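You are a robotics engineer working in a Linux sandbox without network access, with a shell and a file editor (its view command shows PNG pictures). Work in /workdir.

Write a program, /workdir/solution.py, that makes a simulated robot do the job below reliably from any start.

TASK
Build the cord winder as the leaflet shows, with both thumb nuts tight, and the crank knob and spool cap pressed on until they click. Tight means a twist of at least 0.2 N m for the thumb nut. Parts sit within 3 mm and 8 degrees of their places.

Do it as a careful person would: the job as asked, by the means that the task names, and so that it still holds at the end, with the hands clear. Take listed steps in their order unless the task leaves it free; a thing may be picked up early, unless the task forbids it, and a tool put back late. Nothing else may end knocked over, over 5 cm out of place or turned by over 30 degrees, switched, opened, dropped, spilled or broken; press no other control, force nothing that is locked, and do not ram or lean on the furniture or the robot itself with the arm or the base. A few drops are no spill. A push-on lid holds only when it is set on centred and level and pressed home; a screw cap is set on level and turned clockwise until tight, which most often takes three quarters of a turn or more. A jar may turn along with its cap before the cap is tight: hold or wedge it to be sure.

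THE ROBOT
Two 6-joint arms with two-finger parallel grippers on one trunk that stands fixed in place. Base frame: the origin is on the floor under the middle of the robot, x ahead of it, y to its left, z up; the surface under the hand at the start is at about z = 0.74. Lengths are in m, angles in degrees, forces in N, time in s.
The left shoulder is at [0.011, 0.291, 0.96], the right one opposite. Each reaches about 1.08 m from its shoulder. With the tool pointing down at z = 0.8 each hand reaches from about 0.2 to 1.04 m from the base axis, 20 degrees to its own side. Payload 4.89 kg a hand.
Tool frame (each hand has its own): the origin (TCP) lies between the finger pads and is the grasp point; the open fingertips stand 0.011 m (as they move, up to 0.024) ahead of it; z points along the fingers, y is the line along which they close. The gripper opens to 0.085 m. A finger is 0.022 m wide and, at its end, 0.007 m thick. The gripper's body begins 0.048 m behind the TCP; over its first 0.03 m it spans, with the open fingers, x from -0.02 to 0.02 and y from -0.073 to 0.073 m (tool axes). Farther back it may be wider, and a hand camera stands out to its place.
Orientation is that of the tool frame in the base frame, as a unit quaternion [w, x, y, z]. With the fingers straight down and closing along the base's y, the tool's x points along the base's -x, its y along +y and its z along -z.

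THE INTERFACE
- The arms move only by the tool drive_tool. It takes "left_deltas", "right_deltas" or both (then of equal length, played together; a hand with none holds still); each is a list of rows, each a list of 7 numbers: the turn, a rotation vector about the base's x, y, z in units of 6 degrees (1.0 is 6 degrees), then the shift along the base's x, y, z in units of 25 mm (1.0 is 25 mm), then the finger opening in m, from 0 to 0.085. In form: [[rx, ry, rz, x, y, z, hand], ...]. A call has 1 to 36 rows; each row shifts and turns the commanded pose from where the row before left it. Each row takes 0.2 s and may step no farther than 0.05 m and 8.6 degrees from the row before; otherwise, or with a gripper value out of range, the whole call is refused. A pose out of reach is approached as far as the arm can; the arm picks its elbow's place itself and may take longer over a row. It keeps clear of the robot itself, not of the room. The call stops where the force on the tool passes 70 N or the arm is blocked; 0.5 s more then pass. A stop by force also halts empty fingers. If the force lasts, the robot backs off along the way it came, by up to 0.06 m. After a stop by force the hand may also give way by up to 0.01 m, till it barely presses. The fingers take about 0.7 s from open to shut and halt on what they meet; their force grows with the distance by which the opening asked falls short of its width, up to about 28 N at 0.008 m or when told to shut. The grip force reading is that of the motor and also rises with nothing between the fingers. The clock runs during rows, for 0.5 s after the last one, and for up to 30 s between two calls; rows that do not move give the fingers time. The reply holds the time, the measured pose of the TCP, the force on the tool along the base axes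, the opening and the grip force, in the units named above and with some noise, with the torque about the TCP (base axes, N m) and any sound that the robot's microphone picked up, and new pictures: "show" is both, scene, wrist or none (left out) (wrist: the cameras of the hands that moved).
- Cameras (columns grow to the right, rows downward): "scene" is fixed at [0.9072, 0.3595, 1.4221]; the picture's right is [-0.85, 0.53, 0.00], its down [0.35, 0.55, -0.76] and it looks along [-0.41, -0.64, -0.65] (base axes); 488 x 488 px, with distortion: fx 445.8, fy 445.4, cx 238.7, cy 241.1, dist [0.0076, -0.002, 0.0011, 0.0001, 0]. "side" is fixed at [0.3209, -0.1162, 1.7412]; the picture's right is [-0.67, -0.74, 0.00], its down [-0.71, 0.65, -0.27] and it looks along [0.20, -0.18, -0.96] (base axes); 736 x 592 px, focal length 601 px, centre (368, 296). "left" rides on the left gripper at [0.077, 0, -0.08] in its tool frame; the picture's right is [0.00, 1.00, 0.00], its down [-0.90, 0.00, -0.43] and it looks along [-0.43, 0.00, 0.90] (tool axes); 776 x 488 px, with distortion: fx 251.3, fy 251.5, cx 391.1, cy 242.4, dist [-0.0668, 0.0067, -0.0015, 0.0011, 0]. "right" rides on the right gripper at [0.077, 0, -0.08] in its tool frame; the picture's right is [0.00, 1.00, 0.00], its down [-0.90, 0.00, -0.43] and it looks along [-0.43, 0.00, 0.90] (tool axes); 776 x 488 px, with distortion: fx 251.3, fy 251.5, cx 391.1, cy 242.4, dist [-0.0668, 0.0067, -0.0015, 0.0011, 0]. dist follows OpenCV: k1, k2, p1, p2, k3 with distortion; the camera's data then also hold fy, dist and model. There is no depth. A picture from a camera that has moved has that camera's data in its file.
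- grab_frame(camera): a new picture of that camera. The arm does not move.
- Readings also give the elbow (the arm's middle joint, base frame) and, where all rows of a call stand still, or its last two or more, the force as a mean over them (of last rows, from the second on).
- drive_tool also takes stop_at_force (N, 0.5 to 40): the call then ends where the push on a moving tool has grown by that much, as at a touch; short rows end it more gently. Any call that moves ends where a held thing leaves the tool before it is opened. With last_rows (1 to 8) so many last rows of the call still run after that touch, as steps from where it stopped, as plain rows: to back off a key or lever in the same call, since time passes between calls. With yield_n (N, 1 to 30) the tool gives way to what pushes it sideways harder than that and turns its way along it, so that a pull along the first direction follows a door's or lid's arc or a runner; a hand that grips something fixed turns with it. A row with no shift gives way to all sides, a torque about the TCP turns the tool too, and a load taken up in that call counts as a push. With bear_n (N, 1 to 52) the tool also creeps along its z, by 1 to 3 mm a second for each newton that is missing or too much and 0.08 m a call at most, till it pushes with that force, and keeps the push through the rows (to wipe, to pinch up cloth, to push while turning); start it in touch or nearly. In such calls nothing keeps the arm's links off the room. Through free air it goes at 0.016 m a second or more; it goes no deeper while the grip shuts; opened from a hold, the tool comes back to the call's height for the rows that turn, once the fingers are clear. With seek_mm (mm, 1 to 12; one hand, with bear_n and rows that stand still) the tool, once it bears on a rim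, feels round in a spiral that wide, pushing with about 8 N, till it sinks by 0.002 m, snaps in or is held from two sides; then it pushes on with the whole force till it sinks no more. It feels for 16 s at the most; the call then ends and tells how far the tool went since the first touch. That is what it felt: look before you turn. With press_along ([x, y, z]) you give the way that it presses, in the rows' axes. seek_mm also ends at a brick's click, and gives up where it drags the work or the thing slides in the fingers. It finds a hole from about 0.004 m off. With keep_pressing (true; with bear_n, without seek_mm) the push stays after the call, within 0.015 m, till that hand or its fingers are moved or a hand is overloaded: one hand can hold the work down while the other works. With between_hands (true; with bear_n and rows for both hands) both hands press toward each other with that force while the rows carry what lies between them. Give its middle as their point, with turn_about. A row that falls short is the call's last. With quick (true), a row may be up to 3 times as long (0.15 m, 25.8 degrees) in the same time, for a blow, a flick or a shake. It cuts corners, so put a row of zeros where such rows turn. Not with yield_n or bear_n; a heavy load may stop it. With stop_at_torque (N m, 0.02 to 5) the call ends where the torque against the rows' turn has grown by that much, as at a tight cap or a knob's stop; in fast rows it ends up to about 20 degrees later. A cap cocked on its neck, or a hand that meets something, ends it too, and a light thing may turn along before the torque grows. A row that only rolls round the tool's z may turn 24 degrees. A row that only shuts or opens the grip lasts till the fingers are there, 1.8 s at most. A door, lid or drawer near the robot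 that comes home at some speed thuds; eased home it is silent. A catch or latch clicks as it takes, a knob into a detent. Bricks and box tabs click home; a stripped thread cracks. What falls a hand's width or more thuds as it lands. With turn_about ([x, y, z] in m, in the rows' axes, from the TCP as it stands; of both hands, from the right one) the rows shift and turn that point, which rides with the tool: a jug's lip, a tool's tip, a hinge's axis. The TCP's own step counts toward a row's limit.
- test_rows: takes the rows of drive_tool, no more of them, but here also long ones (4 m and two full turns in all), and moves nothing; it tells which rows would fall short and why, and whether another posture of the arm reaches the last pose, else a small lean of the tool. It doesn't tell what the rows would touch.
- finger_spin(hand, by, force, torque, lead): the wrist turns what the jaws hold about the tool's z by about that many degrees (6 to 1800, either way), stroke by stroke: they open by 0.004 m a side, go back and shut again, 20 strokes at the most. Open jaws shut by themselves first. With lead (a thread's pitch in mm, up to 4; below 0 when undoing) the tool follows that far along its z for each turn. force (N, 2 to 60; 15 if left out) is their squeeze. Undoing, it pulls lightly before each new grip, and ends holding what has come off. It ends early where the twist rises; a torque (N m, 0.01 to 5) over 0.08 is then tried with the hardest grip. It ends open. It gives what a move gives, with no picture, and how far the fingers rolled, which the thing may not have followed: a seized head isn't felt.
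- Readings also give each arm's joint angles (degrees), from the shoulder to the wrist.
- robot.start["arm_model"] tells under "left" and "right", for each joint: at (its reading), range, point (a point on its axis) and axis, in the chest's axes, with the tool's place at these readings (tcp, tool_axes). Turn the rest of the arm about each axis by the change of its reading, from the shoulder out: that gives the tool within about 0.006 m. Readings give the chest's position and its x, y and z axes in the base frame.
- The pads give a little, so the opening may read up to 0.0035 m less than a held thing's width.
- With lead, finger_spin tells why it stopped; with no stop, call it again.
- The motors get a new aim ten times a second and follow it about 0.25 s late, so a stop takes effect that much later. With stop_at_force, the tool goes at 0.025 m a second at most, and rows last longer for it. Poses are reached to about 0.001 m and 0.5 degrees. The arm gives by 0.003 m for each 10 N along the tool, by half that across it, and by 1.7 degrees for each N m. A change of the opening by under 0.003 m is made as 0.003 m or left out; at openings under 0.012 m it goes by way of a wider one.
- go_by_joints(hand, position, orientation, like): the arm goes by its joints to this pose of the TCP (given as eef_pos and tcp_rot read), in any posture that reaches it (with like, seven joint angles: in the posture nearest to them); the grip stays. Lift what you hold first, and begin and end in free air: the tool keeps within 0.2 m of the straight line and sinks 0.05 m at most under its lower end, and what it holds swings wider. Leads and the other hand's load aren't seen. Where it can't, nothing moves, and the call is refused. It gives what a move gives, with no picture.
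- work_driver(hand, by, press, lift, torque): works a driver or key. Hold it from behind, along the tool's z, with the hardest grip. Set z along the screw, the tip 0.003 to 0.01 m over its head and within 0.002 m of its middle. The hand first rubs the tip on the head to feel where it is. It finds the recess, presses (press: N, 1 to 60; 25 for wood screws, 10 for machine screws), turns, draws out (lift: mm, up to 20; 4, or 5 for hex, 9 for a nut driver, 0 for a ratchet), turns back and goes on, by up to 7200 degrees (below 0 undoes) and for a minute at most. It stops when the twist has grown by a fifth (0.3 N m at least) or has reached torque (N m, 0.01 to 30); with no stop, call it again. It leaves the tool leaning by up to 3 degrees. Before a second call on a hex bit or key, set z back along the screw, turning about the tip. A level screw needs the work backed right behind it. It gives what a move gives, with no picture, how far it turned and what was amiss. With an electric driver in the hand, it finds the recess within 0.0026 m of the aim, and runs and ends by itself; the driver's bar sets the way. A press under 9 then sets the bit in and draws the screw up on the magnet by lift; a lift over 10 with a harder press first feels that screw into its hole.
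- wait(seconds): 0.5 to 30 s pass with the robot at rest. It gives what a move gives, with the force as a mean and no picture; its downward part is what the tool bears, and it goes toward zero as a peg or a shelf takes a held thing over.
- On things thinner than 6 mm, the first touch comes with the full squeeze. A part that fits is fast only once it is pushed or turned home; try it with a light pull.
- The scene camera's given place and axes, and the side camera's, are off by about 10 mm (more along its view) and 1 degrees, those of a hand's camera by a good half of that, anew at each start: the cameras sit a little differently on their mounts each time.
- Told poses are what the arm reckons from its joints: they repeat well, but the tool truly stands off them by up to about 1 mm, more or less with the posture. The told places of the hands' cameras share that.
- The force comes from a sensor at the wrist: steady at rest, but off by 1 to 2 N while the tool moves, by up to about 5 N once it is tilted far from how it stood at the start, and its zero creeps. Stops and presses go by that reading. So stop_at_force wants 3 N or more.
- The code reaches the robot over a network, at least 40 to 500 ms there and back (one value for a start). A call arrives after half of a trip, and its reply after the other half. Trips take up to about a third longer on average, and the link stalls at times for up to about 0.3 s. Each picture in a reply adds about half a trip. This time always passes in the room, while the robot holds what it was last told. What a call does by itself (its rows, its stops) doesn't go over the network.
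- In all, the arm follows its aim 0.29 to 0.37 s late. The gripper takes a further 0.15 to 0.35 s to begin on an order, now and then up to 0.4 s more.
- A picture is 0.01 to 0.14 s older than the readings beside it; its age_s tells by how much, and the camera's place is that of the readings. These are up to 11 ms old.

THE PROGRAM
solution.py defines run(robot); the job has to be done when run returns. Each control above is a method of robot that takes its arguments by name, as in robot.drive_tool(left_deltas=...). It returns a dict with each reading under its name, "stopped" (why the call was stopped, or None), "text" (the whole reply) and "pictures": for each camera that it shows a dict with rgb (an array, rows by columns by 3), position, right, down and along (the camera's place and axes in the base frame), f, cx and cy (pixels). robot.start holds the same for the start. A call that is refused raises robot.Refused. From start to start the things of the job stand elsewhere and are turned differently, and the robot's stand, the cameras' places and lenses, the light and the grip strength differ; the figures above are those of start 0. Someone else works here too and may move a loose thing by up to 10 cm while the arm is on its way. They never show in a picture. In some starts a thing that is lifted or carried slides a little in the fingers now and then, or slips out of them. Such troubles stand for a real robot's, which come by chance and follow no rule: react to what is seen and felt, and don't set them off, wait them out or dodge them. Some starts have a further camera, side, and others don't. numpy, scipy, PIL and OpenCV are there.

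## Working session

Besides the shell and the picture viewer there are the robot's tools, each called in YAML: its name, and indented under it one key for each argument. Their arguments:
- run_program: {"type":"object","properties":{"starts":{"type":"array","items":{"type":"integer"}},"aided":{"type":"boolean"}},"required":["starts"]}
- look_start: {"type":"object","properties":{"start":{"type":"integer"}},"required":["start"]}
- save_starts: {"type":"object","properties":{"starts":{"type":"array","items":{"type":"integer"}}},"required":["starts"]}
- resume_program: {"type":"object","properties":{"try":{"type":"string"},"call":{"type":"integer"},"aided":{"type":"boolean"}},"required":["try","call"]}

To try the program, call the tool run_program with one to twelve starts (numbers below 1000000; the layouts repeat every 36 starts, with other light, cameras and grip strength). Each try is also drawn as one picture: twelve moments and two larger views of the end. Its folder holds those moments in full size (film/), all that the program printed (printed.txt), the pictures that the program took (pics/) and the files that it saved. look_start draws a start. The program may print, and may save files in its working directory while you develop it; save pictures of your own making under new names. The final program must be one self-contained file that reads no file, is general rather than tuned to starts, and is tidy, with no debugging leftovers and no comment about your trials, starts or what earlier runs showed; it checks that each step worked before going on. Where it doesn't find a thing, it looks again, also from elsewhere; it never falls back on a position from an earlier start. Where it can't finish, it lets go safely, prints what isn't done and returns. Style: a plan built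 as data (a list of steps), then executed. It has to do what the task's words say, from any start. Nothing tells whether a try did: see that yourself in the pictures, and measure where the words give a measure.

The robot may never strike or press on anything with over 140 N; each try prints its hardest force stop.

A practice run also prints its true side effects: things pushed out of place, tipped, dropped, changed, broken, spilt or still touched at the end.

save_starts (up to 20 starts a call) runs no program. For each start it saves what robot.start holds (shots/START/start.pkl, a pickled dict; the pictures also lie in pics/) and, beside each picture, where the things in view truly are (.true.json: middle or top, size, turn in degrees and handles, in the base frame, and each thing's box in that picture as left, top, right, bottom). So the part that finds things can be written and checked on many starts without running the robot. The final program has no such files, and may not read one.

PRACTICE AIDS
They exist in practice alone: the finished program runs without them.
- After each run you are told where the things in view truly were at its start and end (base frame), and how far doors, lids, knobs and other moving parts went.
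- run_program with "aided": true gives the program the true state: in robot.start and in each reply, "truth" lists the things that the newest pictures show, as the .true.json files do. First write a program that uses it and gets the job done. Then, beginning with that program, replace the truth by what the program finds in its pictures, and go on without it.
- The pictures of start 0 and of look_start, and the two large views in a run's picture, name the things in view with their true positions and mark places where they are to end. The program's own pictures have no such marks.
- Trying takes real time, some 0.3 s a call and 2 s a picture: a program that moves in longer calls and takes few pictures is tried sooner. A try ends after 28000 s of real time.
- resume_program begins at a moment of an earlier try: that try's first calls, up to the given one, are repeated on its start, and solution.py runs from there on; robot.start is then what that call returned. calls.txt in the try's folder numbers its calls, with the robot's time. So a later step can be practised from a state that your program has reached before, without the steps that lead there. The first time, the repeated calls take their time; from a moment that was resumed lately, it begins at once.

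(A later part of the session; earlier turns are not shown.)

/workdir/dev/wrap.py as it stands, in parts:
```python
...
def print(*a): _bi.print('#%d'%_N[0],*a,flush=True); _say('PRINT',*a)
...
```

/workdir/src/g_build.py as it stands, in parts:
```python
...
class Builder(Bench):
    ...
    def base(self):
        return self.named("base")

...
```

run_program:
  starts: [108,109,110,111,112,113,114,115]

```text
start 108: the program ran to its end; ended at 795 s after 268 calls; force stops 0; side effects: none; picture: runs/027_start108/film.png
truly, at the start (base frame, m): winder base middle [0.784, -0.299, 0.764], turned -89.0 degrees; large gear middle [0.496, -0.023, 0.758], turned -17.0 degrees; idler gear middle [0.676, -0.016, 0.745], turned -44.0 degrees; spindle gear middle [0.81, -0.112, 0.778], turned 169.0 degrees; gear bridge middle [0.53, -0.341, 0.745], turned 47.0 degrees; crank middle [0.689, -0.465, 0.755], turned 19.0 degrees; empty spool middle [0.543, -0.602, 0.76], turned -107.0 degrees; cord guide middle [0.541, -0.473, 0.766], turned -20.0 degrees; thumb nut middle [0.583, -0.121, 0.747], turned 88.0 degrees; thumb nut middle [0.642, 0.078, 0.747], turned -177.0 degrees; crank knob middle [0.64, -0.239, 0.754], turned 179.0 degrees; spool cap middle [0.685, -0.258, 0.747], turned 8.0 degrees; blue lock plunger middle [0.625, 0.295, 0.756], turned -108.0 degrees; yellow lock plunger middle [0.705, 0.29, 0.756], turned -75.0 degrees; green lock plunger middle [0.605, 0.365, 0.756], turned -84.0 degrees; white lock plunger middle [0.685, 0.365, 0.756], turned -80.0 degrees
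truly, at the end (base frame, m): winder base middle [0.784, -0.299, 0.764], turned -89.0 degrees; large gear middle [0.783, -0.253, 0.774], turned -89.0 degrees; idler gear middle [0.784, -0.299, 0.76], turned 82.0 degrees; spindle gear middle [0.784, -0.331, 0.793], turned 151.0 degrees; gear bridge middle [0.783, -0.282, 0.772], turned -89.0 degrees; crank middle [0.782, -0.236, 0.794], turned 92.0 degrees; empty spool middle [0.784, -0.331, 0.799], turned -88.0 degrees; cord guide middle [0.785, -0.414, 0.78], turned -89.0 degrees; thumb nut middle [0.782, -0.188, 0.784], turned -66.0 degrees; thumb nut middle [0.785, -0.376, 0.784], turned 159.0 degrees; crank knob middle [0.782, -0.215, 0.806], turned 178.0 degrees; spool cap middle [0.784, -0.331, 0.828], turned 14.0 degrees; nest plate middle [0.578, 0.555, 0.747], turned -92.0 degrees; green lock plunger middle [0.605, 0.365, 0.756], turned -84.0 degrees
Setback: the crank knob is not where it was.
The cord winder is built.

start 109: the program ran to its end; ended at 1046 s after 312 calls; force stops 0; side effects: none; picture: runs/027_start109/film.png
truly, at the start (base frame, m): winder base middle [0.808, -0.241, 0.764], turned 93.0 degrees; large gear middle [0.987, 0.057, 0.758], turned -38.0 degrees; idler gear middle [0.702, -0.074, 0.745], turned 84.0 degrees; spindle gear middle [0.63, -0.165, 0.778], turned 109.0 degrees; gear bridge middle [0.605, -0.229, 0.745], turned -4.0 degrees; crank middle [0.653, -0.543, 0.755], turned -11.0 degrees; empty spool middle [0.906, -0.312, 0.76], turned 154.0 degrees; cord guide middle [0.723, -0.463, 0.766], turned -154.0 degrees; thumb nut middle [0.785, -0.013, 0.747], turned -48.0 degrees; thumb nut middle [0.66, 0.122, 0.747], turned 104.0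 degrees; crank knob middle [0.806, -0.593, 0.754], turned -104.0 degrees; spool cap middle [0.672, -0.32, 0.747], turned -12.0 degrees; blue lock plunger middle [0.725, 0.295, 0.756], turned -108.0 degrees; green lock plunger middle [0.705, 0.365, 0.756], turned -84.0 degrees; yellow lock plunger middle [0.805, 0.29, 0.756], turned -75.0 degrees; white lock plunger middle [0.785, 0.365, 0.756], turned -80.0 degrees
truly, at the end (base frame, m): winder base middle [0.808, -0.242, 0.764], turned 93.0 degrees; large gear middle [0.81, -0.289, 0.774], turned -87.0 degrees; idler gear middle [0.808, -0.242, 0.76], turned 66.0 degrees; spindle gear middle [0.807, -0.21, 0.793], turned 95.0 degrees; gear bridge middle [0.809, -0.259, 0.772], turned 93.0 degrees; crank middle [0.812, -0.306, 0.794], turned -85.0 degrees; empty spool middle [0.807, -0.209, 0.799], turned 95.0 degrees; cord guide middle [0.802, -0.127, 0.78], turned -87.0 degrees; thumb nut middle [0.804, -0.165, 0.784], turned 125.0 degrees; thumb nut middle [0.813, -0.353, 0.784], turned -57.0 degrees; crank knob middle [0.813, -0.326, 0.806], turned -85.0 degrees; spool cap middle [0.807, -0.21, 0.828], turned 2.0 degrees; nest plate middle [0.678, 0.555, 0.747], turned -92.0 degrees
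Setback: the large gear slipped from the fingers.
Setback: the thumb nut slipped from the fingers.
Setback: the fingers did not close on the thumb nut as they should.
The cord winder is built.

start 110: the program ran to its end; ended at 1307 s after 417 calls; force stops 0; side effects: none; picture: runs/027_start110/film.png
truly, at the start (base frame, m): winder base middle [0.889, -0.08, 0.764], turned -101.0 degrees; large gear middle [0.742, -0.185, 0.758], turned 141.0 degrees; idler gear middle [0.97, 0.125, 0.745], turned -49.0 degrees; spindle gear middle [0.783, 0.139, 0.778], turned -164.0 degrees; gear bridge middle [0.607, -0.332, 0.745], turned -140.0 degrees; crank middle [0.806, -0.398, 0.755], turned 2.0 degrees; empty spool middle [0.938, -0.307, 0.76], turned 90.0 degrees; cord guide middle [0.834, -0.343, 0.766], turned -37.0 degrees; thumb nut middle [1.034, 0.027, 0.747], turned -167.0 degrees; thumb nut middle [0.73, -0.067, 0.747], turned -164.0 degrees; crank knob middle [0.855, -0.493, 0.754], turned 68.0 degrees; spool cap middle [0.683, -0.5, 0.747], turned -96.0 degrees; blue lock plunger middle [0.775, 0.295, 0.756], turned -108.0 degrees; green lock plunger middle [0.755, 0.365, 0.756], turned -84.0 degrees; yellow lock plunger middle [0.855, 0.29, 0.756], turned -75.0 degrees; white lock plunger middle [0.835, 0.365, 0.756], turned -80.0 degrees
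truly, at the end (base frame, m): winder base middle [0.859, -0.108, 0.764], turned -87.0 degrees; large gear middle [0.857, -0.061, 0.774], turned -146.0 degrees; idler gear middle [0.859, -0.107, 0.76], turned -19.0 degrees; spindle gear middle [0.861, -0.14, 0.793], turned -154.0 degrees; gear bridge middle [0.858, -0.09, 0.772], turned -87.0 degrees; crank middle [0.856, -0.044, 0.793], turned 94.0 degrees; empty spool middle [0.86, -0.14, 0.799], turned 86.0 degrees; cord guide middle [0.865, -0.223, 0.78], turned -85.0 degrees; thumb nut middle [0.863, -0.185, 0.784], turned -140.0 degrees; thumb nut middle [0.853, 0.003, 0.784], turned 46.0 degrees; crank knob middle [0.854, -0.024, 0.806], turned 100.0 degrees; spool cap middle [0.861, -0.14, 0.828], turned -66.0 degrees
Setback: the bridge does not find its seat.
Setback: the crank knob does not find its seat.
Setback: the cord guide has slid in the fingers.
The cord winder is built.

start 111: the program ran to its end; ended at 949 s after 312 calls; force stops 0; side effects: none; picture: runs/027_start111/film.png
truly, at the start (base frame, m): winder base middle [0.85, -0.299, 0.764], turned -101.0 degrees; large gear middle [0.822, -0.08, 0.758], turned -176.0 degrees; idler gear middle [0.716, -0.107, 0.745], turned -75.0 degrees; spindle gear middle [0.867, 0.096, 0.778], turned -165.0 degrees; gear bridge middle [0.638, -0.283, 0.745], turned 164.0 degrees; crank middle [0.808, -0.675, 0.755], turned -20.0 degrees; empty spool middle [0.66, -0.489, 0.76], turned -100.0 degrees; cord guide middle [0.82, -0.515, 0.766], turned 49.0 degrees; thumb nut middle [0.815, -0.012, 0.747], turned -167.0 degrees; thumb nut middle [0.906, -0.003, 0.747], turned -172.0 degrees; crank knob middle [0.72, -0.415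, 0.754], turned 160.0 degrees; spool cap middle [0.697, -0.626, 0.747], turned 43.0 degrees; blue lock plunger middle [0.725, 0.295, 0.756], turned -108.0 degrees; green lock plunger middle [0.705, 0.365, 0.756], turned -84.0 degrees; yellow lock plunger middle [0.805, 0.29, 0.756], turned -75.0 degrees; white lock plunger middle [0.785, 0.365, 0.756], turned -80.0 degrees
truly, at the end (base frame, m): winder base middle [0.85, -0.299, 0.764], turned -101.0 degrees; large gear middle [0.86, -0.253, 0.774], turned -102.0 degrees; idler gear middle [0.85, -0.299, 0.76], turned -74.0 degrees; spindle gear middle [0.844, -0.33, 0.793], turned 138.0 degrees; gear bridge middle [0.854, -0.282, 0.772], turned -101.0 degrees; crank middle [0.864, -0.236, 0.794], turned 77.0 degrees; empty spool middle [0.844, -0.331, 0.799], turned -100.0 degrees; cord guide middle [0.828, -0.411, 0.78], turned 78.0 degrees; thumb nut middle [0.872, -0.19, 0.784], turned -123.0 degrees; thumb nut middle [0.835, -0.374, 0.784], turned -112.0 degrees; crank knob middle [0.868, -0.216, 0.806], turned 176.0 degrees; spool cap middle [0.844, -0.33, 0.828], turned 66.0 degrees; nest plate middle [0.678, 0.555, 0.747], turned -92.0 degrees
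Setback: the spindle gear is not where it was.
Setback: the cord guide is not where it was.
The cord winder is built.

start 112: the program ran to its end; ended at 862 s after 297 calls; force stops 0; side effects: none; picture: runs/027_start112/film.png
truly, at the start (base frame, m): winder base middle [0.795, -0.272, 0.764], turned 64.0 degrees; large gear middle [0.789, 0.112, 0.758], turned 168.0 degrees; idler gear middle [0.949, 0.145, 0.745], turned -9.0 degrees; spindle gear middle [0.67, 0.026, 0.778], turned -30.0 degrees; gear bridge middle [0.518, -0.451, 0.745], turned 56.0 degrees; crank middle [0.706, -0.551, 0.755], turned 142.0 degrees; empty spool middle [0.918, -0.482, 0.76], turned -48.0 degrees; cord guide middle [0.849, -0.621, 0.766], turned -143.0 degrees; thumb nut middle [0.609, -0.095, 0.747], turned 2.0 degrees; thumb nut middle [0.796, -0.036, 0.747], turned -101.0 degrees; crank knob middle [0.624, -0.313, 0.754], turned -148.0 degrees; spool cap middle [0.631, -0.357, 0.747], turned -23.0 degrees; blue lock plunger middle [0.675, 0.345, 0.756], turned -108.0 degrees; yellow lock plunger middle [0.755, 0.34, 0.756], turned -75.0 degrees
truly, at the end (base frame, m): winder base middle [0.795, -0.273, 0.764], turned 65.0 degrees; large gear middle [0.774, -0.315, 0.774], turned -115.0 degrees; idler gear middle [0.795, -0.273, 0.76], turned -34.0 degrees; spindle gear middle [0.808, -0.244, 0.793], turned 4.0 degrees; gear bridge middle [0.787, -0.289, 0.772], turned 65.0 degrees; crank middle [0.767, -0.331, 0.794], turned -115.0 degrees; empty spool middle [0.809, -0.244, 0.799], turned 2.0 degrees; cord guide middle [0.843, -0.169, 0.78], turned -116.0 degrees; thumb nut middle [0.747, -0.373, 0.784], turned 51.0 degrees;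 thumb nut middle [0.828, -0.203, 0.784], turned -110.0 degrees; crank knob middle [0.759, -0.349, 0.806], turned -154.0 degrees; spool cap middle [0.808, -0.244, 0.828], turned -9.0 degrees; nest plate middle [0.628, 0.605, 0.747], turned -92.0 degrees; green lock plunger middle [0.655, 0.415, 0.756], turned -84.0 degrees
Setback: the idler gear slipped from the fingers.
Setback: the bridge slipped from the fingers.
The cord winder is built.

start 113: the program ran to its end; ended at 763 s after 278 calls; force stops 0; side effects: none; picture: runs/027_start113/film.png
truly, at the start (base frame, m): winder base middle [0.854, -0.289, 0.764], turned -84.0 degrees; large gear middle [0.689, -0.079, 0.758], turned -100.0 degrees; idler gear middle [0.875, -0.08, 0.745], turned 111.0 degrees; spindle gear middle [0.72, -0.274, 0.778], turned 52.0 degrees; gear bridge middle [0.647, -0.431, 0.745], turned -110.0 degrees; crank middle [0.951, -0.385, 0.755], turned -91.0 degrees; empty spool middle [0.886, -0.567, 0.76], turned 131.0 degrees; cord guide middle [0.918, -0.505, 0.766], turned 100.0 degrees; thumb nut middle [0.879, 0.076, 0.747], turned 89.0 degrees; thumb nut middle [0.811, 0.005, 0.747], turned 99.0 degrees; crank knob middle [0.876, -0.678, 0.754], turned 5.0 degrees; spool cap middle [0.745, -0.416, 0.747], turned -152.0 degrees; blue lock plunger middle [0.775, 0.245, 0.756], turned -108.0 degrees; green lock plunger middle [0.755, 0.315, 0.756], turned -84.0 degrees; yellow lock plunger middle [0.855, 0.24, 0.756], turned -75.0 degrees; white lock plunger middle [0.835, 0.315, 0.756], turned -80.0 degrees
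truly, at the end (base frame, m): winder base middle [0.855, -0.289, 0.764], turned -84.0 degrees; large gear middle [0.85, -0.242, 0.774], turned -28.0 degrees; idler gear middle [0.855, -0.289, 0.76], turned 104.0 degrees; spindle gear middle [0.858, -0.321, 0.793], turned 95.0 degrees; gear bridge middle [0.854, -0.272, 0.772], turned -84.0 degrees; crank middle [0.85, -0.225, 0.794], turned 93.0 degrees; empty spool middle [0.858, -0.32, 0.799], turned 95.0 degrees; cord guide middle [0.866, -0.403, 0.78], turned 95.0 degrees; thumb nut middle [0.862, -0.366, 0.784], turned 85.0 degrees; thumb nut middle [0.844, -0.179, 0.784], turned 13.0 degrees; crank knob middle [0.848, -0.205, 0.806], turned 42.0 degrees; spool cap middle [0.858, -0.321, 0.828], turned -147.0 degrees
The cord winder is built.

start 114: the program ran to its end; ended at 873 s after 301 calls; force stops 0; side effects: none; picture: runs/027_start114/film.png
truly, at the start (base frame, m): winder base middle [0.81, -0.176, 0.764], turned -77.0 degrees; large gear middle [0.728, 0.053, 0.758], turned 106.0 degrees; idler gear middle [0.615, -0.221, 0.745], turned -110.0 degrees; spindle gear middle [0.975, 0.037, 0.778], turned -126.0 degrees; gear bridge middle [0.683, -0.145, 0.745], turned -92.0 degrees; crank middle [0.832, -0.552, 0.755], turned -123.0 degrees; empty spool middle [0.571, -0.412, 0.76], turned 135.0 degrees; cord guide middle [0.619, -0.316, 0.766], turned -83.0 degrees; thumb nut middle [0.526, -0.066, 0.747], turned 38.0 degrees; thumb nut middle [0.808, 0.035, 0.747], turned -88.0 degrees; crank knob middle [0.82, -0.38, 0.754], turned 54.0 degrees; spool cap middle [0.716, -0.398, 0.747], turned -176.0 degrees; blue lock plunger middle [0.725, 0.345, 0.756],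 turned -108.0 degrees; green lock plunger middle [0.705, 0.415, 0.756], turned -84.0 degrees; yellow lock plunger middle [0.805, 0.34, 0.756], turned -75.0 degrees
truly, at the end (base frame, m): winder base middle [0.81, -0.176, 0.764], turned -77.0 degrees; large gear middle [0.799, -0.13, 0.774], turned 41.0 degrees; idler gear middle [0.81, -0.176, 0.76], turned -38.0 degrees; spindle gear middle [0.818, -0.207, 0.793], turned -131.0 degrees; gear bridge middle [0.806, -0.159, 0.772], turned -77.0 degrees; crank middle [0.796, -0.113, 0.794], turned 103.0 degrees; empty spool middle [0.818, -0.207, 0.799], turned -136.0 degrees; cord guide middle [0.836, -0.288, 0.78], turned -77.0 degrees; thumb nut middle [0.785, -0.068, 0.784], turned 87.0 degrees; thumb nut middle [0.827, -0.251, 0.784], turned -58.0 degrees; crank knob middle [0.791, -0.094, 0.806], turned -171.0 degrees; spool cap middle [0.818, -0.207, 0.828], turned -176.0 degrees; mug middle [0.03, -0.75, 0.907], turned 110.0 degrees; nest plate middle [0.678, 0.605, 0.747], turned -92.0 degrees
Setback: the crank is not where it was.
Setback: the crank slipped from the fingers.
The cord winder is built.

start 115: the program ran to its end; ended at 793 s after 290 calls; force stops 0; side effects: none; picture: runs/027_start115/film.png
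truly, at the start (base frame, m): winder base middle [0.765, -0.248, 0.764], turned -98.0 degrees; large gear middle [0.888, -0.125, 0.758], turned 13.0 degrees; idler gear middle [0.859, 0.163, 0.745], turned 159.0 degrees; spindle gear middle [0.918, -0.226, 0.778], turned -167.0 degrees; gear bridge middle [0.585, -0.222, 0.745], turned -84.0 degrees; crank middle [0.698, -0.5, 0.755], turned 116.0 degrees; empty spool middle [0.888, -0.313, 0.76], turned -157.0 degrees; cord guide middle [0.62, -0.602, 0.766], turned 6.0 degrees; thumb nut middle [0.569, -0.073, 0.747], turned 28.0 degrees; thumb nut middle [0.665, 0.1, 0.747], turned 27.0 degrees; crank knob middle [0.824, -0.449, 0.754], turned -37.0 degrees; spool cap middle [0.731, -0.563, 0.747], turned 14.0 degrees; blue lock plunger middle [0.725, 0.345, 0.756], turned -108.0 degrees; yellow lock plunger middle [0.805, 0.34, 0.756], turned -75.0 degrees; green lock plunger middle [0.705, 0.415, 0.756], turned -84.0 degrees; white lock plunger middle [0.785, 0.415, 0.756], turned -80.0 degrees
truly, at the end (base frame, m): winder base middle [0.765, -0.249, 0.764], turned -98.0 degrees; large gear middle [0.771, -0.203, 0.774], turned 82.0 degrees; idler gear middle [0.765, -0.249, 0.76], turned 163.0 degrees; spindle gear middle [0.76, -0.281, 0.793], turned -161.0 degrees; gear bridge middle [0.767, -0.233, 0.772], turned -98.0 degrees; crank middle [0.774, -0.186, 0.794], turned 81.0 degrees; empty spool middle [0.76, -0.281, 0.799], turned -41.0 degrees; cord guide middle [0.749, -0.363, 0.78], turned 81.0 degrees; thumb nut middle [0.78, -0.139, 0.784], turned 93.0 degrees; thumb nut middle [0.754, -0.325, 0.784], turned 43.0 degrees; crank knob middle [0.777, -0.166, 0.806], turned -7.0 degrees; spool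 cap middle [0.76, -0.281, 0.828], turned 39.0 degrees; nest plate middle [0.678, 0.605, 0.747], turned -92.0 degrees
Setback: the crank slipped from the fingers.
The cord winder is built.
```

```bash
cd /workdir && md5sum solution.py && wc -l solution.py && ls runs | tail -12 && ls runs/027_start108
```

```text
89d36b52468213358e338328e8601d94  solution.py
1812 solution.py
025_start50
025_start52
025_start57
026_start27
027_start108
027_start109
027_start110
027_start111
027_start112
027_start113
027_start114
027_start115
calls.txt
film
film.png
pics
printed.txt
solution.py
```

View /workdir/runs/027_start110/film.png

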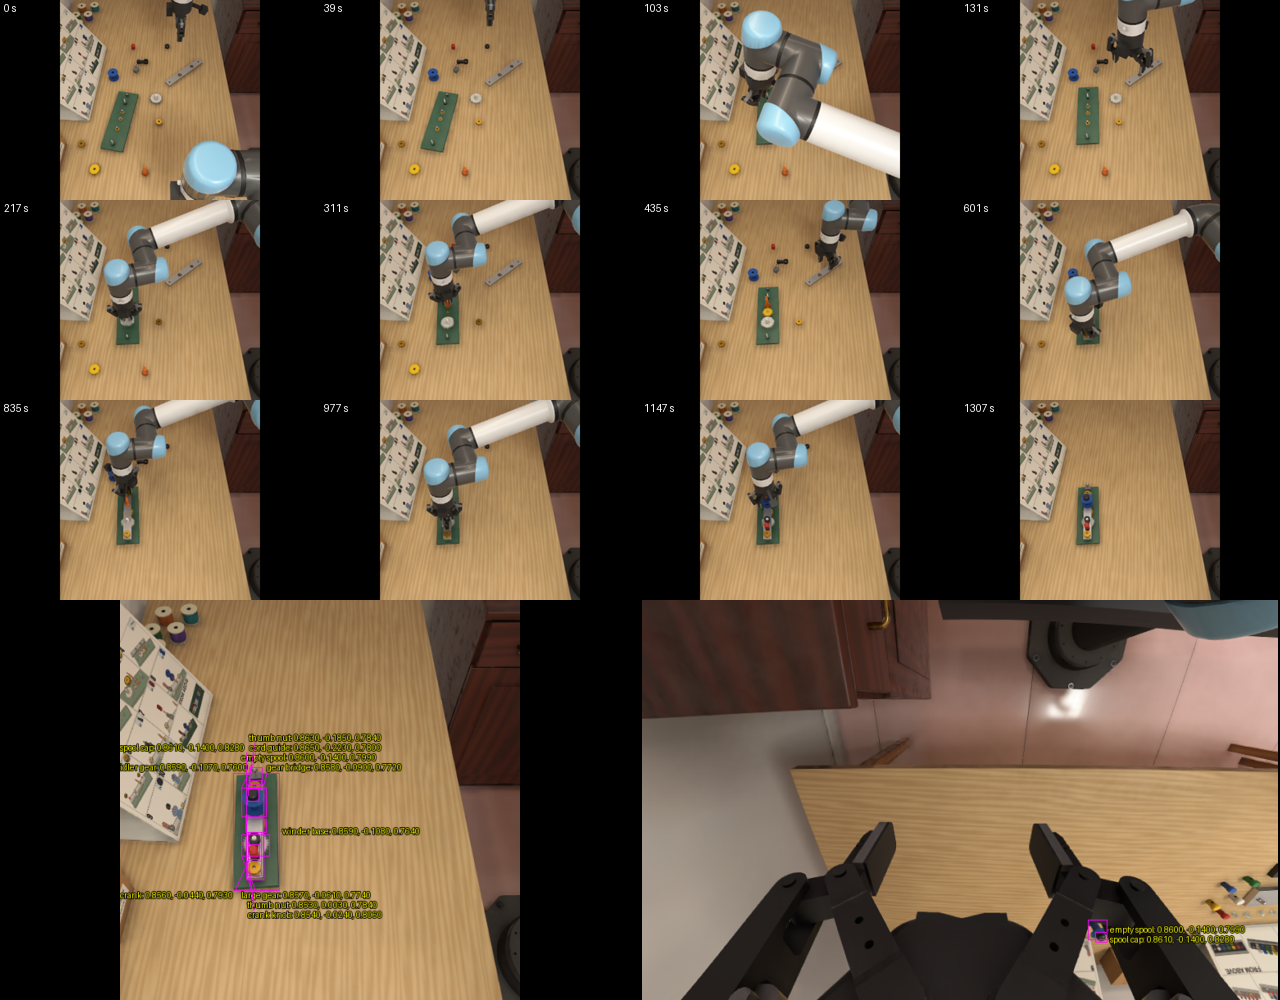

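```bash
cd /workdir && cat runs/027_start110/printed.txt; ls runs/027_start110/film; tail -3 runs/027_start110/calls.txt
```

```text
Setback: the bridge does not find its seat.
Setback: the crank knob does not find its seat.
Setback: the cord guide has slid in the fingers.
The cord winder is built.
00_0s.png
01_39s.png
02_103s.png
03_131s.png
04_217s.png
05_311s.png
06_435s.png
07_601s.png
08_835s.png
09_977s.png
10_1147s.png
11_1307s.png
415 1299.5 s drive_tool
416 1302.2 s drive_tool
417 1307.0 s drive_tool
```

run_program:
  starts: [116,117,118,119,120,121,122,123]

```text
start 116: the program ran to its end; ended at 820 s after 295 calls; force stops 0; side effects: none; picture: runs/028_start116/film.png
truly, at the start (base frame, m): winder base middle [0.666, -0.33, 0.764], turned -78.0 degrees; large gear middle [0.876, 0.001, 0.758], turned 49.0 degrees; idler gear middle [0.675, -0.131, 0.745], turned -149.0 degrees; spindle gear middle [0.601, 0.046, 0.778], turned 169.0 degrees; gear bridge middle [0.532, -0.287, 0.745], turned -88.0 degrees; crank middle [0.463, -0.51, 0.755], turned 111.0 degrees; empty spool middle [0.699, -0.729, 0.76], turned 153.0 degrees; cord guide middle [0.65, -0.652, 0.766], turned -167.0 degrees; thumb nut middle [0.777, -0.29, 0.747], turned 58.0 degrees; thumb nut middle [0.756, -0.156, 0.747], turned 155.0 degrees; crank knob middle [0.534, -0.433, 0.754], turned -44.0 degrees; spool cap middle [0.804, -0.641, 0.747], turned 8.0 degrees; blue lock plunger middle [0.625, 0.245, 0.756], turned -108.0 degrees; yellow lock plunger middle [0.705, 0.24, 0.756], turned -75.0 degrees; green lock plunger middle [0.605, 0.315, 0.756], turned -84.0 degrees; white lock plunger middle [0.685, 0.315, 0.756], turned -80.0 degrees
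truly, at the end (base frame, m): winder base middle [0.666, -0.329, 0.764], turned -79.0 degrees; large gear middle [0.656, -0.283, 0.774], turned -79.0 degrees; idler gear middle [0.666, -0.328, 0.76], turned -178.0 degrees; spindle gear middle [0.672, -0.361, 0.793], turned 161.0 degrees; gear bridge middle [0.662, -0.313, 0.772], turned -79.0 degrees; crank middle [0.654, -0.266, 0.794], turned 100.0 degrees; empty spool middle [0.672, -0.36, 0.799], turned -137.0 degrees; cord guide middle [0.688, -0.441, 0.78], turned 102.0 degrees; thumb nut middle [0.644, -0.22, 0.784], turned 125.0 degrees; thumb nut middle [0.681, -0.405, 0.784], turned 14.0 degrees; crank knob middle [0.65, -0.246, 0.806], turned -20.0 degrees; spool cap middle [0.672, -0.361, 0.828], turned 15.0 degrees; nest plate middle [0.578, 0.505, 0.747], turned -92.0 degrees; green lock plunger middle [0.605, 0.315, 0.756], turned -84.0 degrees
Setback: the bridge has slid in the fingers.
Setback: the crank knob has slid in the fingers.
The cord winder is built.

start 117: the program ran to its end; ended at 812 s after 289 calls; force stops 0; side effects: none; picture: runs/028_start117/film.png
truly, at the start (base frame, m): winder base middle [0.625, -0.355, 0.764], turned -101.0 degrees; large gear middle [0.427, -0.176, 0.758], turned -120.0 degrees; idler gear middle [0.656, -0.16, 0.745], turned 0.0 degrees; spindle gear middle [0.749, -0.181, 0.778], turned 179.0 degrees; gear bridge middle [0.496, -0.447, 0.745], turned 91.0 degrees; crank middle [0.685, -0.664, 0.755], turned 151.0 degrees; empty spool middle [0.458, -0.7, 0.76], turned 176.0 degrees; cord guide middle [0.749, -0.603, 0.766], turned 23.0 degrees; thumb nut middle [0.797, -0.113, 0.747], turned -114.0 degrees; thumb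 nut middle [0.589, -0.146, 0.747], turned -147.0 degrees; crank knob middle [0.517, -0.308, 0.754], turned 154.0 degrees; spool cap middle [0.64, -0.555, 0.747], turned 59.0 degrees; blue lock plunger middle [0.575, 0.195, 0.756], turned -108.0 degrees; yellow lock plunger middle [0.655, 0.19, 0.756], turned -75.0 degrees; green lock plunger middle [0.555, 0.265, 0.756], turned -84.0 degrees; white lock plunger middle [0.635, 0.265, 0.756], turned -80.0 degrees
truly, at the end (base frame, m): winder base middle [0.625, -0.356, 0.764], turned -101.0 degrees; large gear middle [0.634, -0.309, 0.774], turned -45.0 degrees; idler gear middle [0.625, -0.355, 0.76], turned 160.0 degrees; spindle gear middle [0.618, -0.387, 0.793], turned 140.0 degrees; gear bridge middle [0.628, -0.338, 0.772], turned -101.0 degrees; crank middle [0.638, -0.293, 0.794], turned 76.0 degrees; empty spool middle [0.618, -0.387, 0.799], turned -156.0 degrees; cord guide middle [0.602, -0.468, 0.78], turned 77.0 degrees; thumb nut middle [0.609, -0.431, 0.784], turned -103.0 degrees; thumb nut middle [0.646, -0.247, 0.784], turned 64.0 degrees; crank knob middle [0.643, -0.273, 0.806], turned 172.0 degrees; spool cap middle [0.618, -0.387, 0.828], turned 86.0 degrees; nest plate middle [0.528, 0.455, 0.747], turned -92.0 degrees; green lock plunger middle [0.555, 0.265, 0.756], turned -84.0 degrees
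Setback: the idler gear slipped from the fingers.
The cord winder is built.

start 118: the program ran to its end; ended at 819 s after 279 calls; force stops 0; side effects: none; picture: runs/028_start118/film.png
truly, at the start (base frame, m): winder base middle [0.69, -0.22, 0.764], turned -90.0 degrees; large gear middle [0.671, -0.013, 0.758], turned -90.0 degrees; idler gear middle [0.804, -0.126, 0.745], turned -159.0 degrees; spindle gear middle [0.671, 0.179, 0.778], turned -176.0 degrees; gear bridge middle [0.494, -0.229, 0.745], turned -173.0 degrees; crank middle [0.552, -0.424, 0.755], turned -151.0 degrees; empty spool middle [0.784, -0.294, 0.76], turned 100.0 degrees; cord guide middle [0.487, -0.319, 0.766], turned 43.0 degrees; thumb nut middle [0.704, 0.095, 0.747], turned -59.0 degrees; thumb nut middle [0.583, -0.161, 0.747], turned 166.0 degrees; crank knob middle [0.736, -0.429, 0.754], turned 110.0 degrees; spool cap middle [0.714, -0.543, 0.747], turned 96.0 degrees; yellow lock plunger middle [0.705, 0.34, 0.756], turned -75.0 degrees; blue lock plunger middle [0.625, 0.345, 0.756], turned -108.0 degrees; white lock plunger middle [0.685, 0.415, 0.756], turned -80.0 degrees; green lock plunger middle [0.605, 0.415, 0.756], turned -84.0 degrees
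truly, at the end (base frame, m): winder base middle [0.69, -0.22, 0.764], turned -90.0 degrees; large gear middle [0.69, -0.173, 0.774], turned -33.0 degrees; idler gear middle [0.69, -0.22, 0.76], turned -100.0 degrees; spindle gear middle [0.69, -0.253, 0.793], turned 150.0 degrees; gear bridge middle [0.69, -0.204, 0.772], turned -90.0 degrees; crank middle [0.691, -0.156, 0.793], turned 89.0 degrees; empty spool middle [0.69, -0.253, 0.799], turned -150.0 degrees; cord guide middle [0.69, -0.336, 0.78], turned 89.0 degrees; thumb nut middle [0.69, -0.297, 0.784], turned -28.0 degrees; thumb nut middle [0.69, -0.109, 0.784], turned -142.0 degrees; crank knob middle [0.691, -0.136, 0.806], turned 136.0 degrees; spool cap middle [0.69, -0.253, 0.828], turned 112.0 degrees; nest plate middle [0.578, 0.605, 0.747], turned -92.0 degrees; green lock plunger middle [0.605, 0.415, 0.756], turned -84.0 degrees; blue lock plunger middle [0.625, 0.345, 0.756], turned -108.0 degrees
Setback: the crank slipped from the fingers.
The cord winder is built.

start 119: the program ran to its end; ended at 1120 s after 339 calls; force stops 0; side effects: none; picture: runs/028_start119/film.png
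truly, at the start (base frame, m): winder base middle [0.761, -0.305, 0.764], turned -108.0 degrees; large gear middle [0.526, -0.118, 0.758], turned 15.0 degrees; idler gear middle [0.768, -0.009, 0.745], turned 134.0 degrees; spindle gear middle [0.71, 0.097, 0.778], turned 63.0 degrees; gear bridge middle [0.552, -0.254, 0.745], turned 178.0 degrees; crank middle [0.48, -0.463, 0.755], turned 31.0 degrees; empty spool middle [0.822, -0.532, 0.76], turned -57.0 degrees; cord guide middle [0.607, -0.381, 0.766], turned 98.0 degrees; thumb nut middle [0.63, -0.189, 0.747], turned 143.0 degrees; thumb nut middle [0.758, -0.087, 0.747], turned 76.0 degrees; crank knob middle [0.448, -0.326, 0.754], turned -76.0 degrees; spool cap middle [0.709, -0.651, 0.747], turned 130.0 degrees; blue lock plunger middle [0.625, 0.295, 0.756], turned -108.0 degrees; yellow lock plunger middle [0.705, 0.29, 0.756], turned -75.0 degrees; green lock plunger middle [0.605, 0.365, 0.756], turned -84.0 degrees; white lock plunger middle [0.685, 0.365, 0.756], turned -80.0 degrees
truly, at the end (base frame, m): winder base middle [0.761, -0.305, 0.764], turned -108.0 degrees; large gear middle [0.776, -0.261, 0.774], turned 75.0 degrees; idler gear middle [0.762, -0.305, 0.76], turned 133.0 degrees; spindle gear middle [0.751, -0.336, 0.793], turned 11.0 degrees; gear bridge middle [0.766, -0.29, 0.772], turned -109.0 degrees; crank middle [0.781, -0.245, 0.794], turned 74.0 degrees; empty spool middle [0.751, -0.336, 0.799], turned -49.0 degrees; cord guide middle [0.725, -0.414, 0.78], turned 73.0 degrees; thumb nut middle [0.796, -0.2, 0.784], turned -152.0 degrees; thumb nut middle [0.737, -0.378, 0.784], turned 83.0 degrees; crank knob middle [0.787, -0.225, 0.806], turned -69.0 degrees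; spool cap middle [0.751, -0.336, 0.828], turned 119.0 degrees; nest plate middle [0.578, 0.555, 0.747], turned -92.0 degrees; green lock plunger middle [0.605, 0.365, 0.756], turned -84.0 degrees
Setback: the spool cap slipped from the fingers.
The cord winder is built.

start 120: the program ran to its end; ended at 860 s after 286 calls; force stops 0; side effects: none; picture: runs/028_start120/film.png
truly, at the start (base frame, m): winder base middle [0.702, -0.225, 0.764], turned -84.0 degrees; large gear middle [0.58, 0.187, 0.758], turned -143.0 degrees; idler gear middle [0.768, 0.088, 0.745], turned -99.0 degrees; spindle gear middle [0.725, 0.0, 0.778], turned 123.0 degrees; gear bridge middle [0.487, -0.134, 0.745], turned 89.0 degrees; crank middle [0.61, -0.455, 0.755], turned 62.0 degrees; empty spool middle [0.81, -0.274, 0.76], turned 62.0 degrees; cord guide middle [0.695, -0.469, 0.766], turned -16.0 degrees; thumb nut middle [0.683, 0.071, 0.747], turned -109.0 degrees; thumb nut middle [0.554, -0.099, 0.747], turned 153.0 degrees; crank knob middle [0.581, -0.375, 0.754], turned 136.0 degrees; spool cap middle [0.498, -0.401, 0.747], turned -176.0 degrees; blue lock plunger middle [0.625, 0.345, 0.756], turned -108.0 degrees
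truly, at the end (base frame, m): winder base middle [0.702, -0.225, 0.764], turned -84.0 degrees; large gear middle [0.697, -0.178, 0.774], turned -83.0 degrees; idler gear middle [0.703, -0.224, 0.76], turned -74.0 degrees; spindle gear middle [0.706, -0.257, 0.793], turned 93.0 degrees; gear bridge middle [0.701, -0.207, 0.772], turned -84.0 degrees; crank middle [0.696, -0.161, 0.794], turned 96.0 degrees; empty spool middle [0.706, -0.256, 0.799], turned 33.0 degrees; cord guide middle [0.715, -0.339, 0.78], turned -85.0 degrees; thumb nut middle [0.711, -0.301, 0.784], turned -84.0 degrees; thumb nut middle [0.691, -0.114, 0.784], turned -16.0 degrees; crank knob middle [0.693, -0.141, 0.806], turned 168.0 degrees; spool cap middle [0.706, -0.257, 0.828], turned -170.0 degrees; nest plate middle [0.578, 0.605, 0.747], turned -92.0 degrees; green lock plunger middle [0.605, 0.415, 0.756], turned -84.0 degrees; blue lock plunger middle [0.625, 0.345, 0.756], turned -108.0 degrees; white lock plunger middle [0.685, 0.415, 0.756], turned -80.0 degrees
Setback: the large gear is not where it was.
Setback: the crank knob does not find its seat.
The cord winder is built.

start 121: the program ran to its end; ended at 902 s after 272 calls; force stops 0; side effects: none; picture: runs/028_start121/film.png
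truly, at the start (base frame, m): winder base middle [0.75, -0.201, 0.764], turned -87.0 degrees; large gear middle [0.662, 0.084, 0.758], turned 79.0 degrees; idler gear middle [0.759, 0.072, 0.745], turned 102.0 degrees; spindle gear middle [0.546, 0.139, 0.778], turned -10.0 degrees; gear bridge middle [0.508, -0.116, 0.745], turned -28.0 degrees; crank middle [0.658, -0.221, 0.755], turned -99.0 degrees; empty spool middle [0.497, -0.432, 0.76], turned -61.0 degrees; cord guide middle [0.669, -0.517, 0.766], turned -95.0 degrees; thumb nut middle [0.677, 0.195, 0.747], turned 21.0 degrees; thumb nut middle [0.884, 0.152, 0.747], turned -150.0 degrees; crank knob middle [0.662, -0.46, 0.754], turned 87.0 degrees; spool cap middle [0.668, -0.565, 0.747], turned 164.0 degrees; blue lock plunger middle [0.625, 0.345, 0.756], turned -108.0 degrees; yellow lock plunger middle [0.705, 0.34, 0.756], turned -75.0 degrees; green lock plunger middle [0.605, 0.415, 0.756], turned -84.0 degrees; white lock plunger middle [0.685, 0.415, 0.756], turned -80.0 degrees
truly, at the end (base frame, m): winder base middle [0.751, -0.202, 0.764], turned -87.0 degrees; large gear middle [0.748, -0.155, 0.774], turned 34.0 degrees; idler gear middle [0.751, -0.202, 0.76], turned 67.0 degrees; spindle gear middle [0.752, -0.234, 0.793], turned -90.0 degrees; gear bridge middle [0.75, -0.185, 0.772], turned -87.0 degrees; crank middle [0.748, -0.138, 0.794], turned 92.0 degrees; empty spool middle [0.753, -0.234, 0.799], turned -30.0 degrees; cord guide middle [0.757, -0.317, 0.78], turned -86.0 degrees; thumb nut middle [0.745, -0.091, 0.784], turned 107.0 degrees; thumb nut middle [0.754, -0.279, 0.784], turned -99.0 degrees; crank knob middle [0.747, -0.118, 0.806], turned 89.0 degrees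; spool cap middle [0.752, -0.234, 0.828], turned -162.0 degrees; nest plate middle [0.578, 0.605, 0.747], turned -92.0 degrees; green lock plunger middle [0.605, 0.415, 0.756], turned -84.0 degrees; blue lock plunger middle [0.625, 0.345, 0.756], turned -108.0 degrees; white lock plunger middle [0.685, 0.415, 0.756], turned -80.0 degrees
The cord winder is built.

start 122: the program ran to its end; ended at 940 s after 273 calls; force stops 0; side effects: none; picture: runs/028_start122/film.png
truly, at the start (base frame, m): winder base middle [0.685, -0.313, 0.764], turned 177.0 degrees; large gear middle [0.618, -0.126, 0.758], turned 76.0 degrees; idler gear middle [0.641, -0.043, 0.745], turned -144.0 degrees; spindle gear middle [0.832, 0.086, 0.778], turned -176.0 degrees; gear bridge middle [0.665, -0.503, 0.745], turned 9.0 degrees; crank middle [0.609, -0.579, 0.755], turned 9.0 degrees; empty spool middle [0.822, -0.425, 0.76], turned 104.0 degrees; cord guide middle [0.667, -0.721, 0.766], turned -6.0 degrees; thumb nut middle [0.701, -0.189, 0.747], turned 43.0 degrees; thumb nut middle [0.773, 0.118, 0.747], turned 173.0 degrees; crank knob middle [0.784, -0.658, 0.754], turned -55.0 degrees; spool cap middle [0.601, -0.404, 0.747], turned -48.0 degrees; blue lock plunger middle [0.675, 0.245, 0.756], turned -108.0 degrees; green lock plunger middle [0.655, 0.315, 0.756], turned -84.0 degrees; yellow lock plunger middle [0.755, 0.24, 0.756], turned -75.0 degrees; white lock plunger middle [0.735, 0.315, 0.756], turned -80.0 degrees
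truly, at the end (base frame, m): winder base middle [0.685, -0.313, 0.764], turned 177.0 degrees; large gear middle [0.731, -0.315, 0.774], turned -2.0 degrees; idler gear middle [0.685, -0.313, 0.76], turned -120.0 degrees; spindle gear middle [0.653, -0.312, 0.793], turned 118.0 degrees; gear bridge middle [0.701, -0.314, 0.772], turned 177.0 degrees; crank middle [0.748, -0.316, 0.794], turned -2.0 degrees; empty spool middle [0.653, -0.312, 0.799], turned 122.0 degrees; cord guide middle [0.569, -0.308, 0.78], turned -2.0 degrees; thumb nut middle [0.795, -0.318, 0.784], turned 140.0 degrees; thumb nut middle [0.608, -0.309, 0.784], turned 87.0 degrees; crank knob middle [0.769, -0.317, 0.806], turned -14.0 degrees; spool cap middle [0.653, -0.312, 0.828], turned -37.0 degrees; nest plate middle [0.628, 0.505, 0.747], turned -92.0 degrees
Setback: the large gear is not where it was.
The cord winder is built.

start 123: the program ran to its end; ended at 736 s after 270 calls; force stops 0; side effects: none; picture: runs/028_start123/film.png
truly, at the start (base frame, m): winder base middle [0.772, -0.336, 0.764], turned -89.0 degrees; large gear middle [0.706, -0.007, 0.758], turned 170.0 degrees; idler gear middle [0.828, -0.037, 0.745], turned -85.0 degrees; spindle gear middle [0.864, -0.308, 0.778], turned -134.0 degrees; gear bridge middle [0.625, -0.265, 0.745], turned -101.0 degrees; crank middle [0.653, -0.571, 0.755], turned -147.0 degrees; empty spool middle [0.763, -0.564, 0.76], turned -12.0 degrees; cord guide middle [0.862, -0.586, 0.766], turned -49.0 degrees; thumb nut middle [0.847, 0.07, 0.747], turned -128.0 degrees; thumb nut middle [0.624, -0.078, 0.747], turned 55.0 degrees; crank knob middle [0.816, -0.676, 0.754], turned 69.0 degrees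; spool cap middle [0.567, -0.649, 0.747], turned -24.0 degrees; blue lock plunger middle [0.725, 0.245, 0.756], turned -108.0 degrees; yellow lock plunger middle [0.805, 0.24, 0.756], turned -75.0 degrees
truly, at the end (base frame, m): winder base middle [0.771, -0.336, 0.764], turned -89.0 degrees; large gear middle [0.771, -0.289, 0.774], turned 33.0 degrees; idler gear middle [0.771, -0.336, 0.76], turned 46.0 degrees; spindle gear middle [0.772, -0.369, 0.793], turned -149.0 degrees; gear bridge middle [0.771, -0.32, 0.772], turned -89.0 degrees; crank middle [0.771, -0.272, 0.794], turned 90.0 degrees; empty spool middle [0.772, -0.368, 0.799], turned -29.0 degrees; cord guide middle [0.772, -0.451, 0.78], turned -90.0 degrees; thumb nut middle [0.772, -0.413, 0.784], turned -73.0 degrees; thumb nut middle [0.77, -0.225, 0.784], turned 85.0 degrees; crank knob middle [0.77, -0.252, 0.806], turned 80.0 degrees; spool cap middle [0.772, -0.369, 0.828], turned 13.0 degrees; nest plate middle [0.678, 0.505, 0.747], turned -92.0 degrees
The cord winder is built.
```

```bash
cd /workdir && cat > dev/check028.py <<'E'
import numpy as np
# base(x,y,turn); large, idler, spindle, bridge, crank, spool, guide, nut, nut, knob, cap
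D={
116:((.666,-.329,-79),[(.656,-.283,.774),(.666,-.328,.76),(.672,-.361,.793),(.662,-.313,.772),(.654,-.266,.794),(.672,-.36,.799),(.688,-.441,.78),(.644,-.22,.784),(.681,-.405,.784),(.65,-.246,.806),(.672,-.361,.828)],(-79,100,102)),
117:((.625,-.356,-101),[(.634,-.309,.774),(.625,-.355,.76),(.618,-.387,.793),(.628,-.338,.772),(.638,-.293,.794),(.618,-.387,.799),(.602,-.468,.78),(.646,-.247,.784),(.609,-.431,.784),(.643,-.273,.806),(.618,-.387,.828)],(-101,76,77)),
118:((.69,-.22,-90),[(.69,-.173,.774),(.69,-.22,.76),(.69,-.253,.793),(.69,-.204,.772),(.691,-.156,.793),(.69,-.253,.799),(.69,-.336,.78),(.69,-.109,.784),(.69,-.297,.784),(.691,-.136,.806),(.69,-.253,.828)],(-90,89,89)),
119:((.761,-.305,-108),[(.776,-.261,.774),(.762,-.305,.76),(.751,-.336,.793),(.766,-.29,.772),(.781,-.245,.794),(.751,-.336,.799),(.725,-.414,.78),(.796,-.2,.784),(.737,-.378,.784),(.787,-.225,.806),(.751,-.336,.828)],(-109,74,73)),
120:((.702,-.225,-84),[(.697,-.178,.774),(.703,-.224,.76),(.706,-.257,.793),(.701,-.207,.772),(.696,-.161,.794),(.706,-.256,.799),(.715,-.339,.78),(.691,-.114,.784),(.711,-.301,.784),(.693,-.141,.806),(.706,-.257,.828)],(-84,96,-85)),
121:((.751,-.202,-87),[(.748,-.155,.774),(.751,-.202,.76),(.752,-.234,.793),(.75,-.185,.772),(.748,-.138,.794),(.753,-.234,.799),(.757,-.317,.78),(.745,-.091,.784),(.754,-.279,.784),(.747,-.118,.806),(.752,-.234,.828)],(-87,92,-86)),
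122:((.685,-.313,177),[(.731,-.315,.774),(.685,-.313,.76),(.653,-.312,.793),(.701,-.314,.772),(.748,-.316,.794),(.653,-.312,.799),(.569,-.308,.78),(.795,-.318,.784),(.608,-.309,.784),(.769,-.317,.806),(.653,-.312,.828)],(177,-2,-2)),
123:((.771,-.336,-89),[(.771,-.289,.774),(.771,-.336,.76),(.772,-.369,.793),(.771,-.32,.772),(.771,-.272,.794),(.772,-.368,.799),(.772,-.451,.78),(.77,-.225,.784),(.772,-.413,.784),(.77,-.252,.806),(.772,-.369,.828)],(-89,90,-90)),
}
names='large idler spindle bridge crank spool guide nutA nutB knob cap'.split()
want=np.array([(-47,0,774),(-.4,0,760),(32.1,0,793),(-17,0,772),(-64,0,793.5),(32.1,0,799),(115,0,780),(-111,0,784),(77,0,784),(-84,0,806),(32.1,0,828)])
for s,(b,P,T) in D.items():
    a=np.radians(b[2]);R=np.array([[np.cos(a),np.sin(a)],[-np.sin(a),np.cos(a)]])
    P=np.array(P);L=np.c_[(P[:,:2]-b[:2])@R.T,P[:,2]]*1000
    e=np.linalg.norm(L-want,axis=1)
    print(s,' '.join(f'{n}:{x:.1f}' for n,x in zip(names,e)),'| turn bridge/crank/guide',[(t-b[2]+90)%180-90 for t in T])
E
python3 dev/check028.py; cat runs/028_start119/printed.txt; ls start0/pics; ls
```

```text
116 large:1.0 idler:0.6 spindle:0.5 bridge:1.0 crank:0.6 spool:0.5 guide:0.9 nutA:0.8 nutB:0.5 knob:0.5 cap:0.5 | turn bridge/crank/guide [0, -1, 1]
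117 large:0.9 idler:0.6 spindle:1.0 bridge:1.3 crank:0.9 spool:1.0 guide:1.4 nutA:0.2 nutB:1.4 knob:2.0 cap:1.0 | turn bridge/crank/guide [0, -3, -2]
118 large:0.0 idler:0.4 spindle:0.9 bridge:1.0 crank:1.1 spool:0.9 guide:1.0 nutA:0.0 nutB:0.0 knob:1.0 cap:0.9 | turn bridge/crank/guide [0, -1, -1]
119 large:0.8 idler:1.0 spindle:0.5 bridge:1.2 crank:1.0 spool:0.5 guide:0.6 nutA:0.9 nutB:0.3 knob:0.1 cap:0.5 | turn bridge/crank/guide [-1, 2, 1]
120 large:0.3 idler:1.2 spindle:0.6 bridge:1.3 crank:0.9 spool:1.1 guide:1.0 nutA:0.9 nutB:1.1 knob:0.5 cap:0.6 | turn bridge/crank/guide [0, 0, -1]
121 large:0.5 idler:0.4 spindle:0.7 bridge:0.1 crank:0.6 spool:0.3 guide:0.2 nutA:0.2 nutB:1.0 knob:0.4 cap:0.7 | turn bridge/crank/guide [0, -1, 1]
122 large:1.0 idler:0.4 spindle:0.7 bridge:1.0 crank:1.1 spool:0.7 guide:1.5 nutA:1.2 nutB:0.1 knob:0.4 cap:0.7 | turn bridge/crank/guide [0, 1, 1]
123 large:0.8 idler:0.4 spindle:1.0 bridge:1.0 crank:1.2 spool:0.4 guide:1.0 nutA:0.9 nutB:0.3 knob:0.5 cap:1.0 | turn bridge/crank/guide [0, -1, -1]
Setback: the spool cap slipped from the fingers.
The cord winder is built.
000_left.json
000_left.png
000_right.json
000_right.png
000_scene.json
000_scene.png
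000_side.json
000_side.png
bak
build.sh
dev
pics
runs
shots
solution.py
src
start0
t.png
truth_tab.py
```

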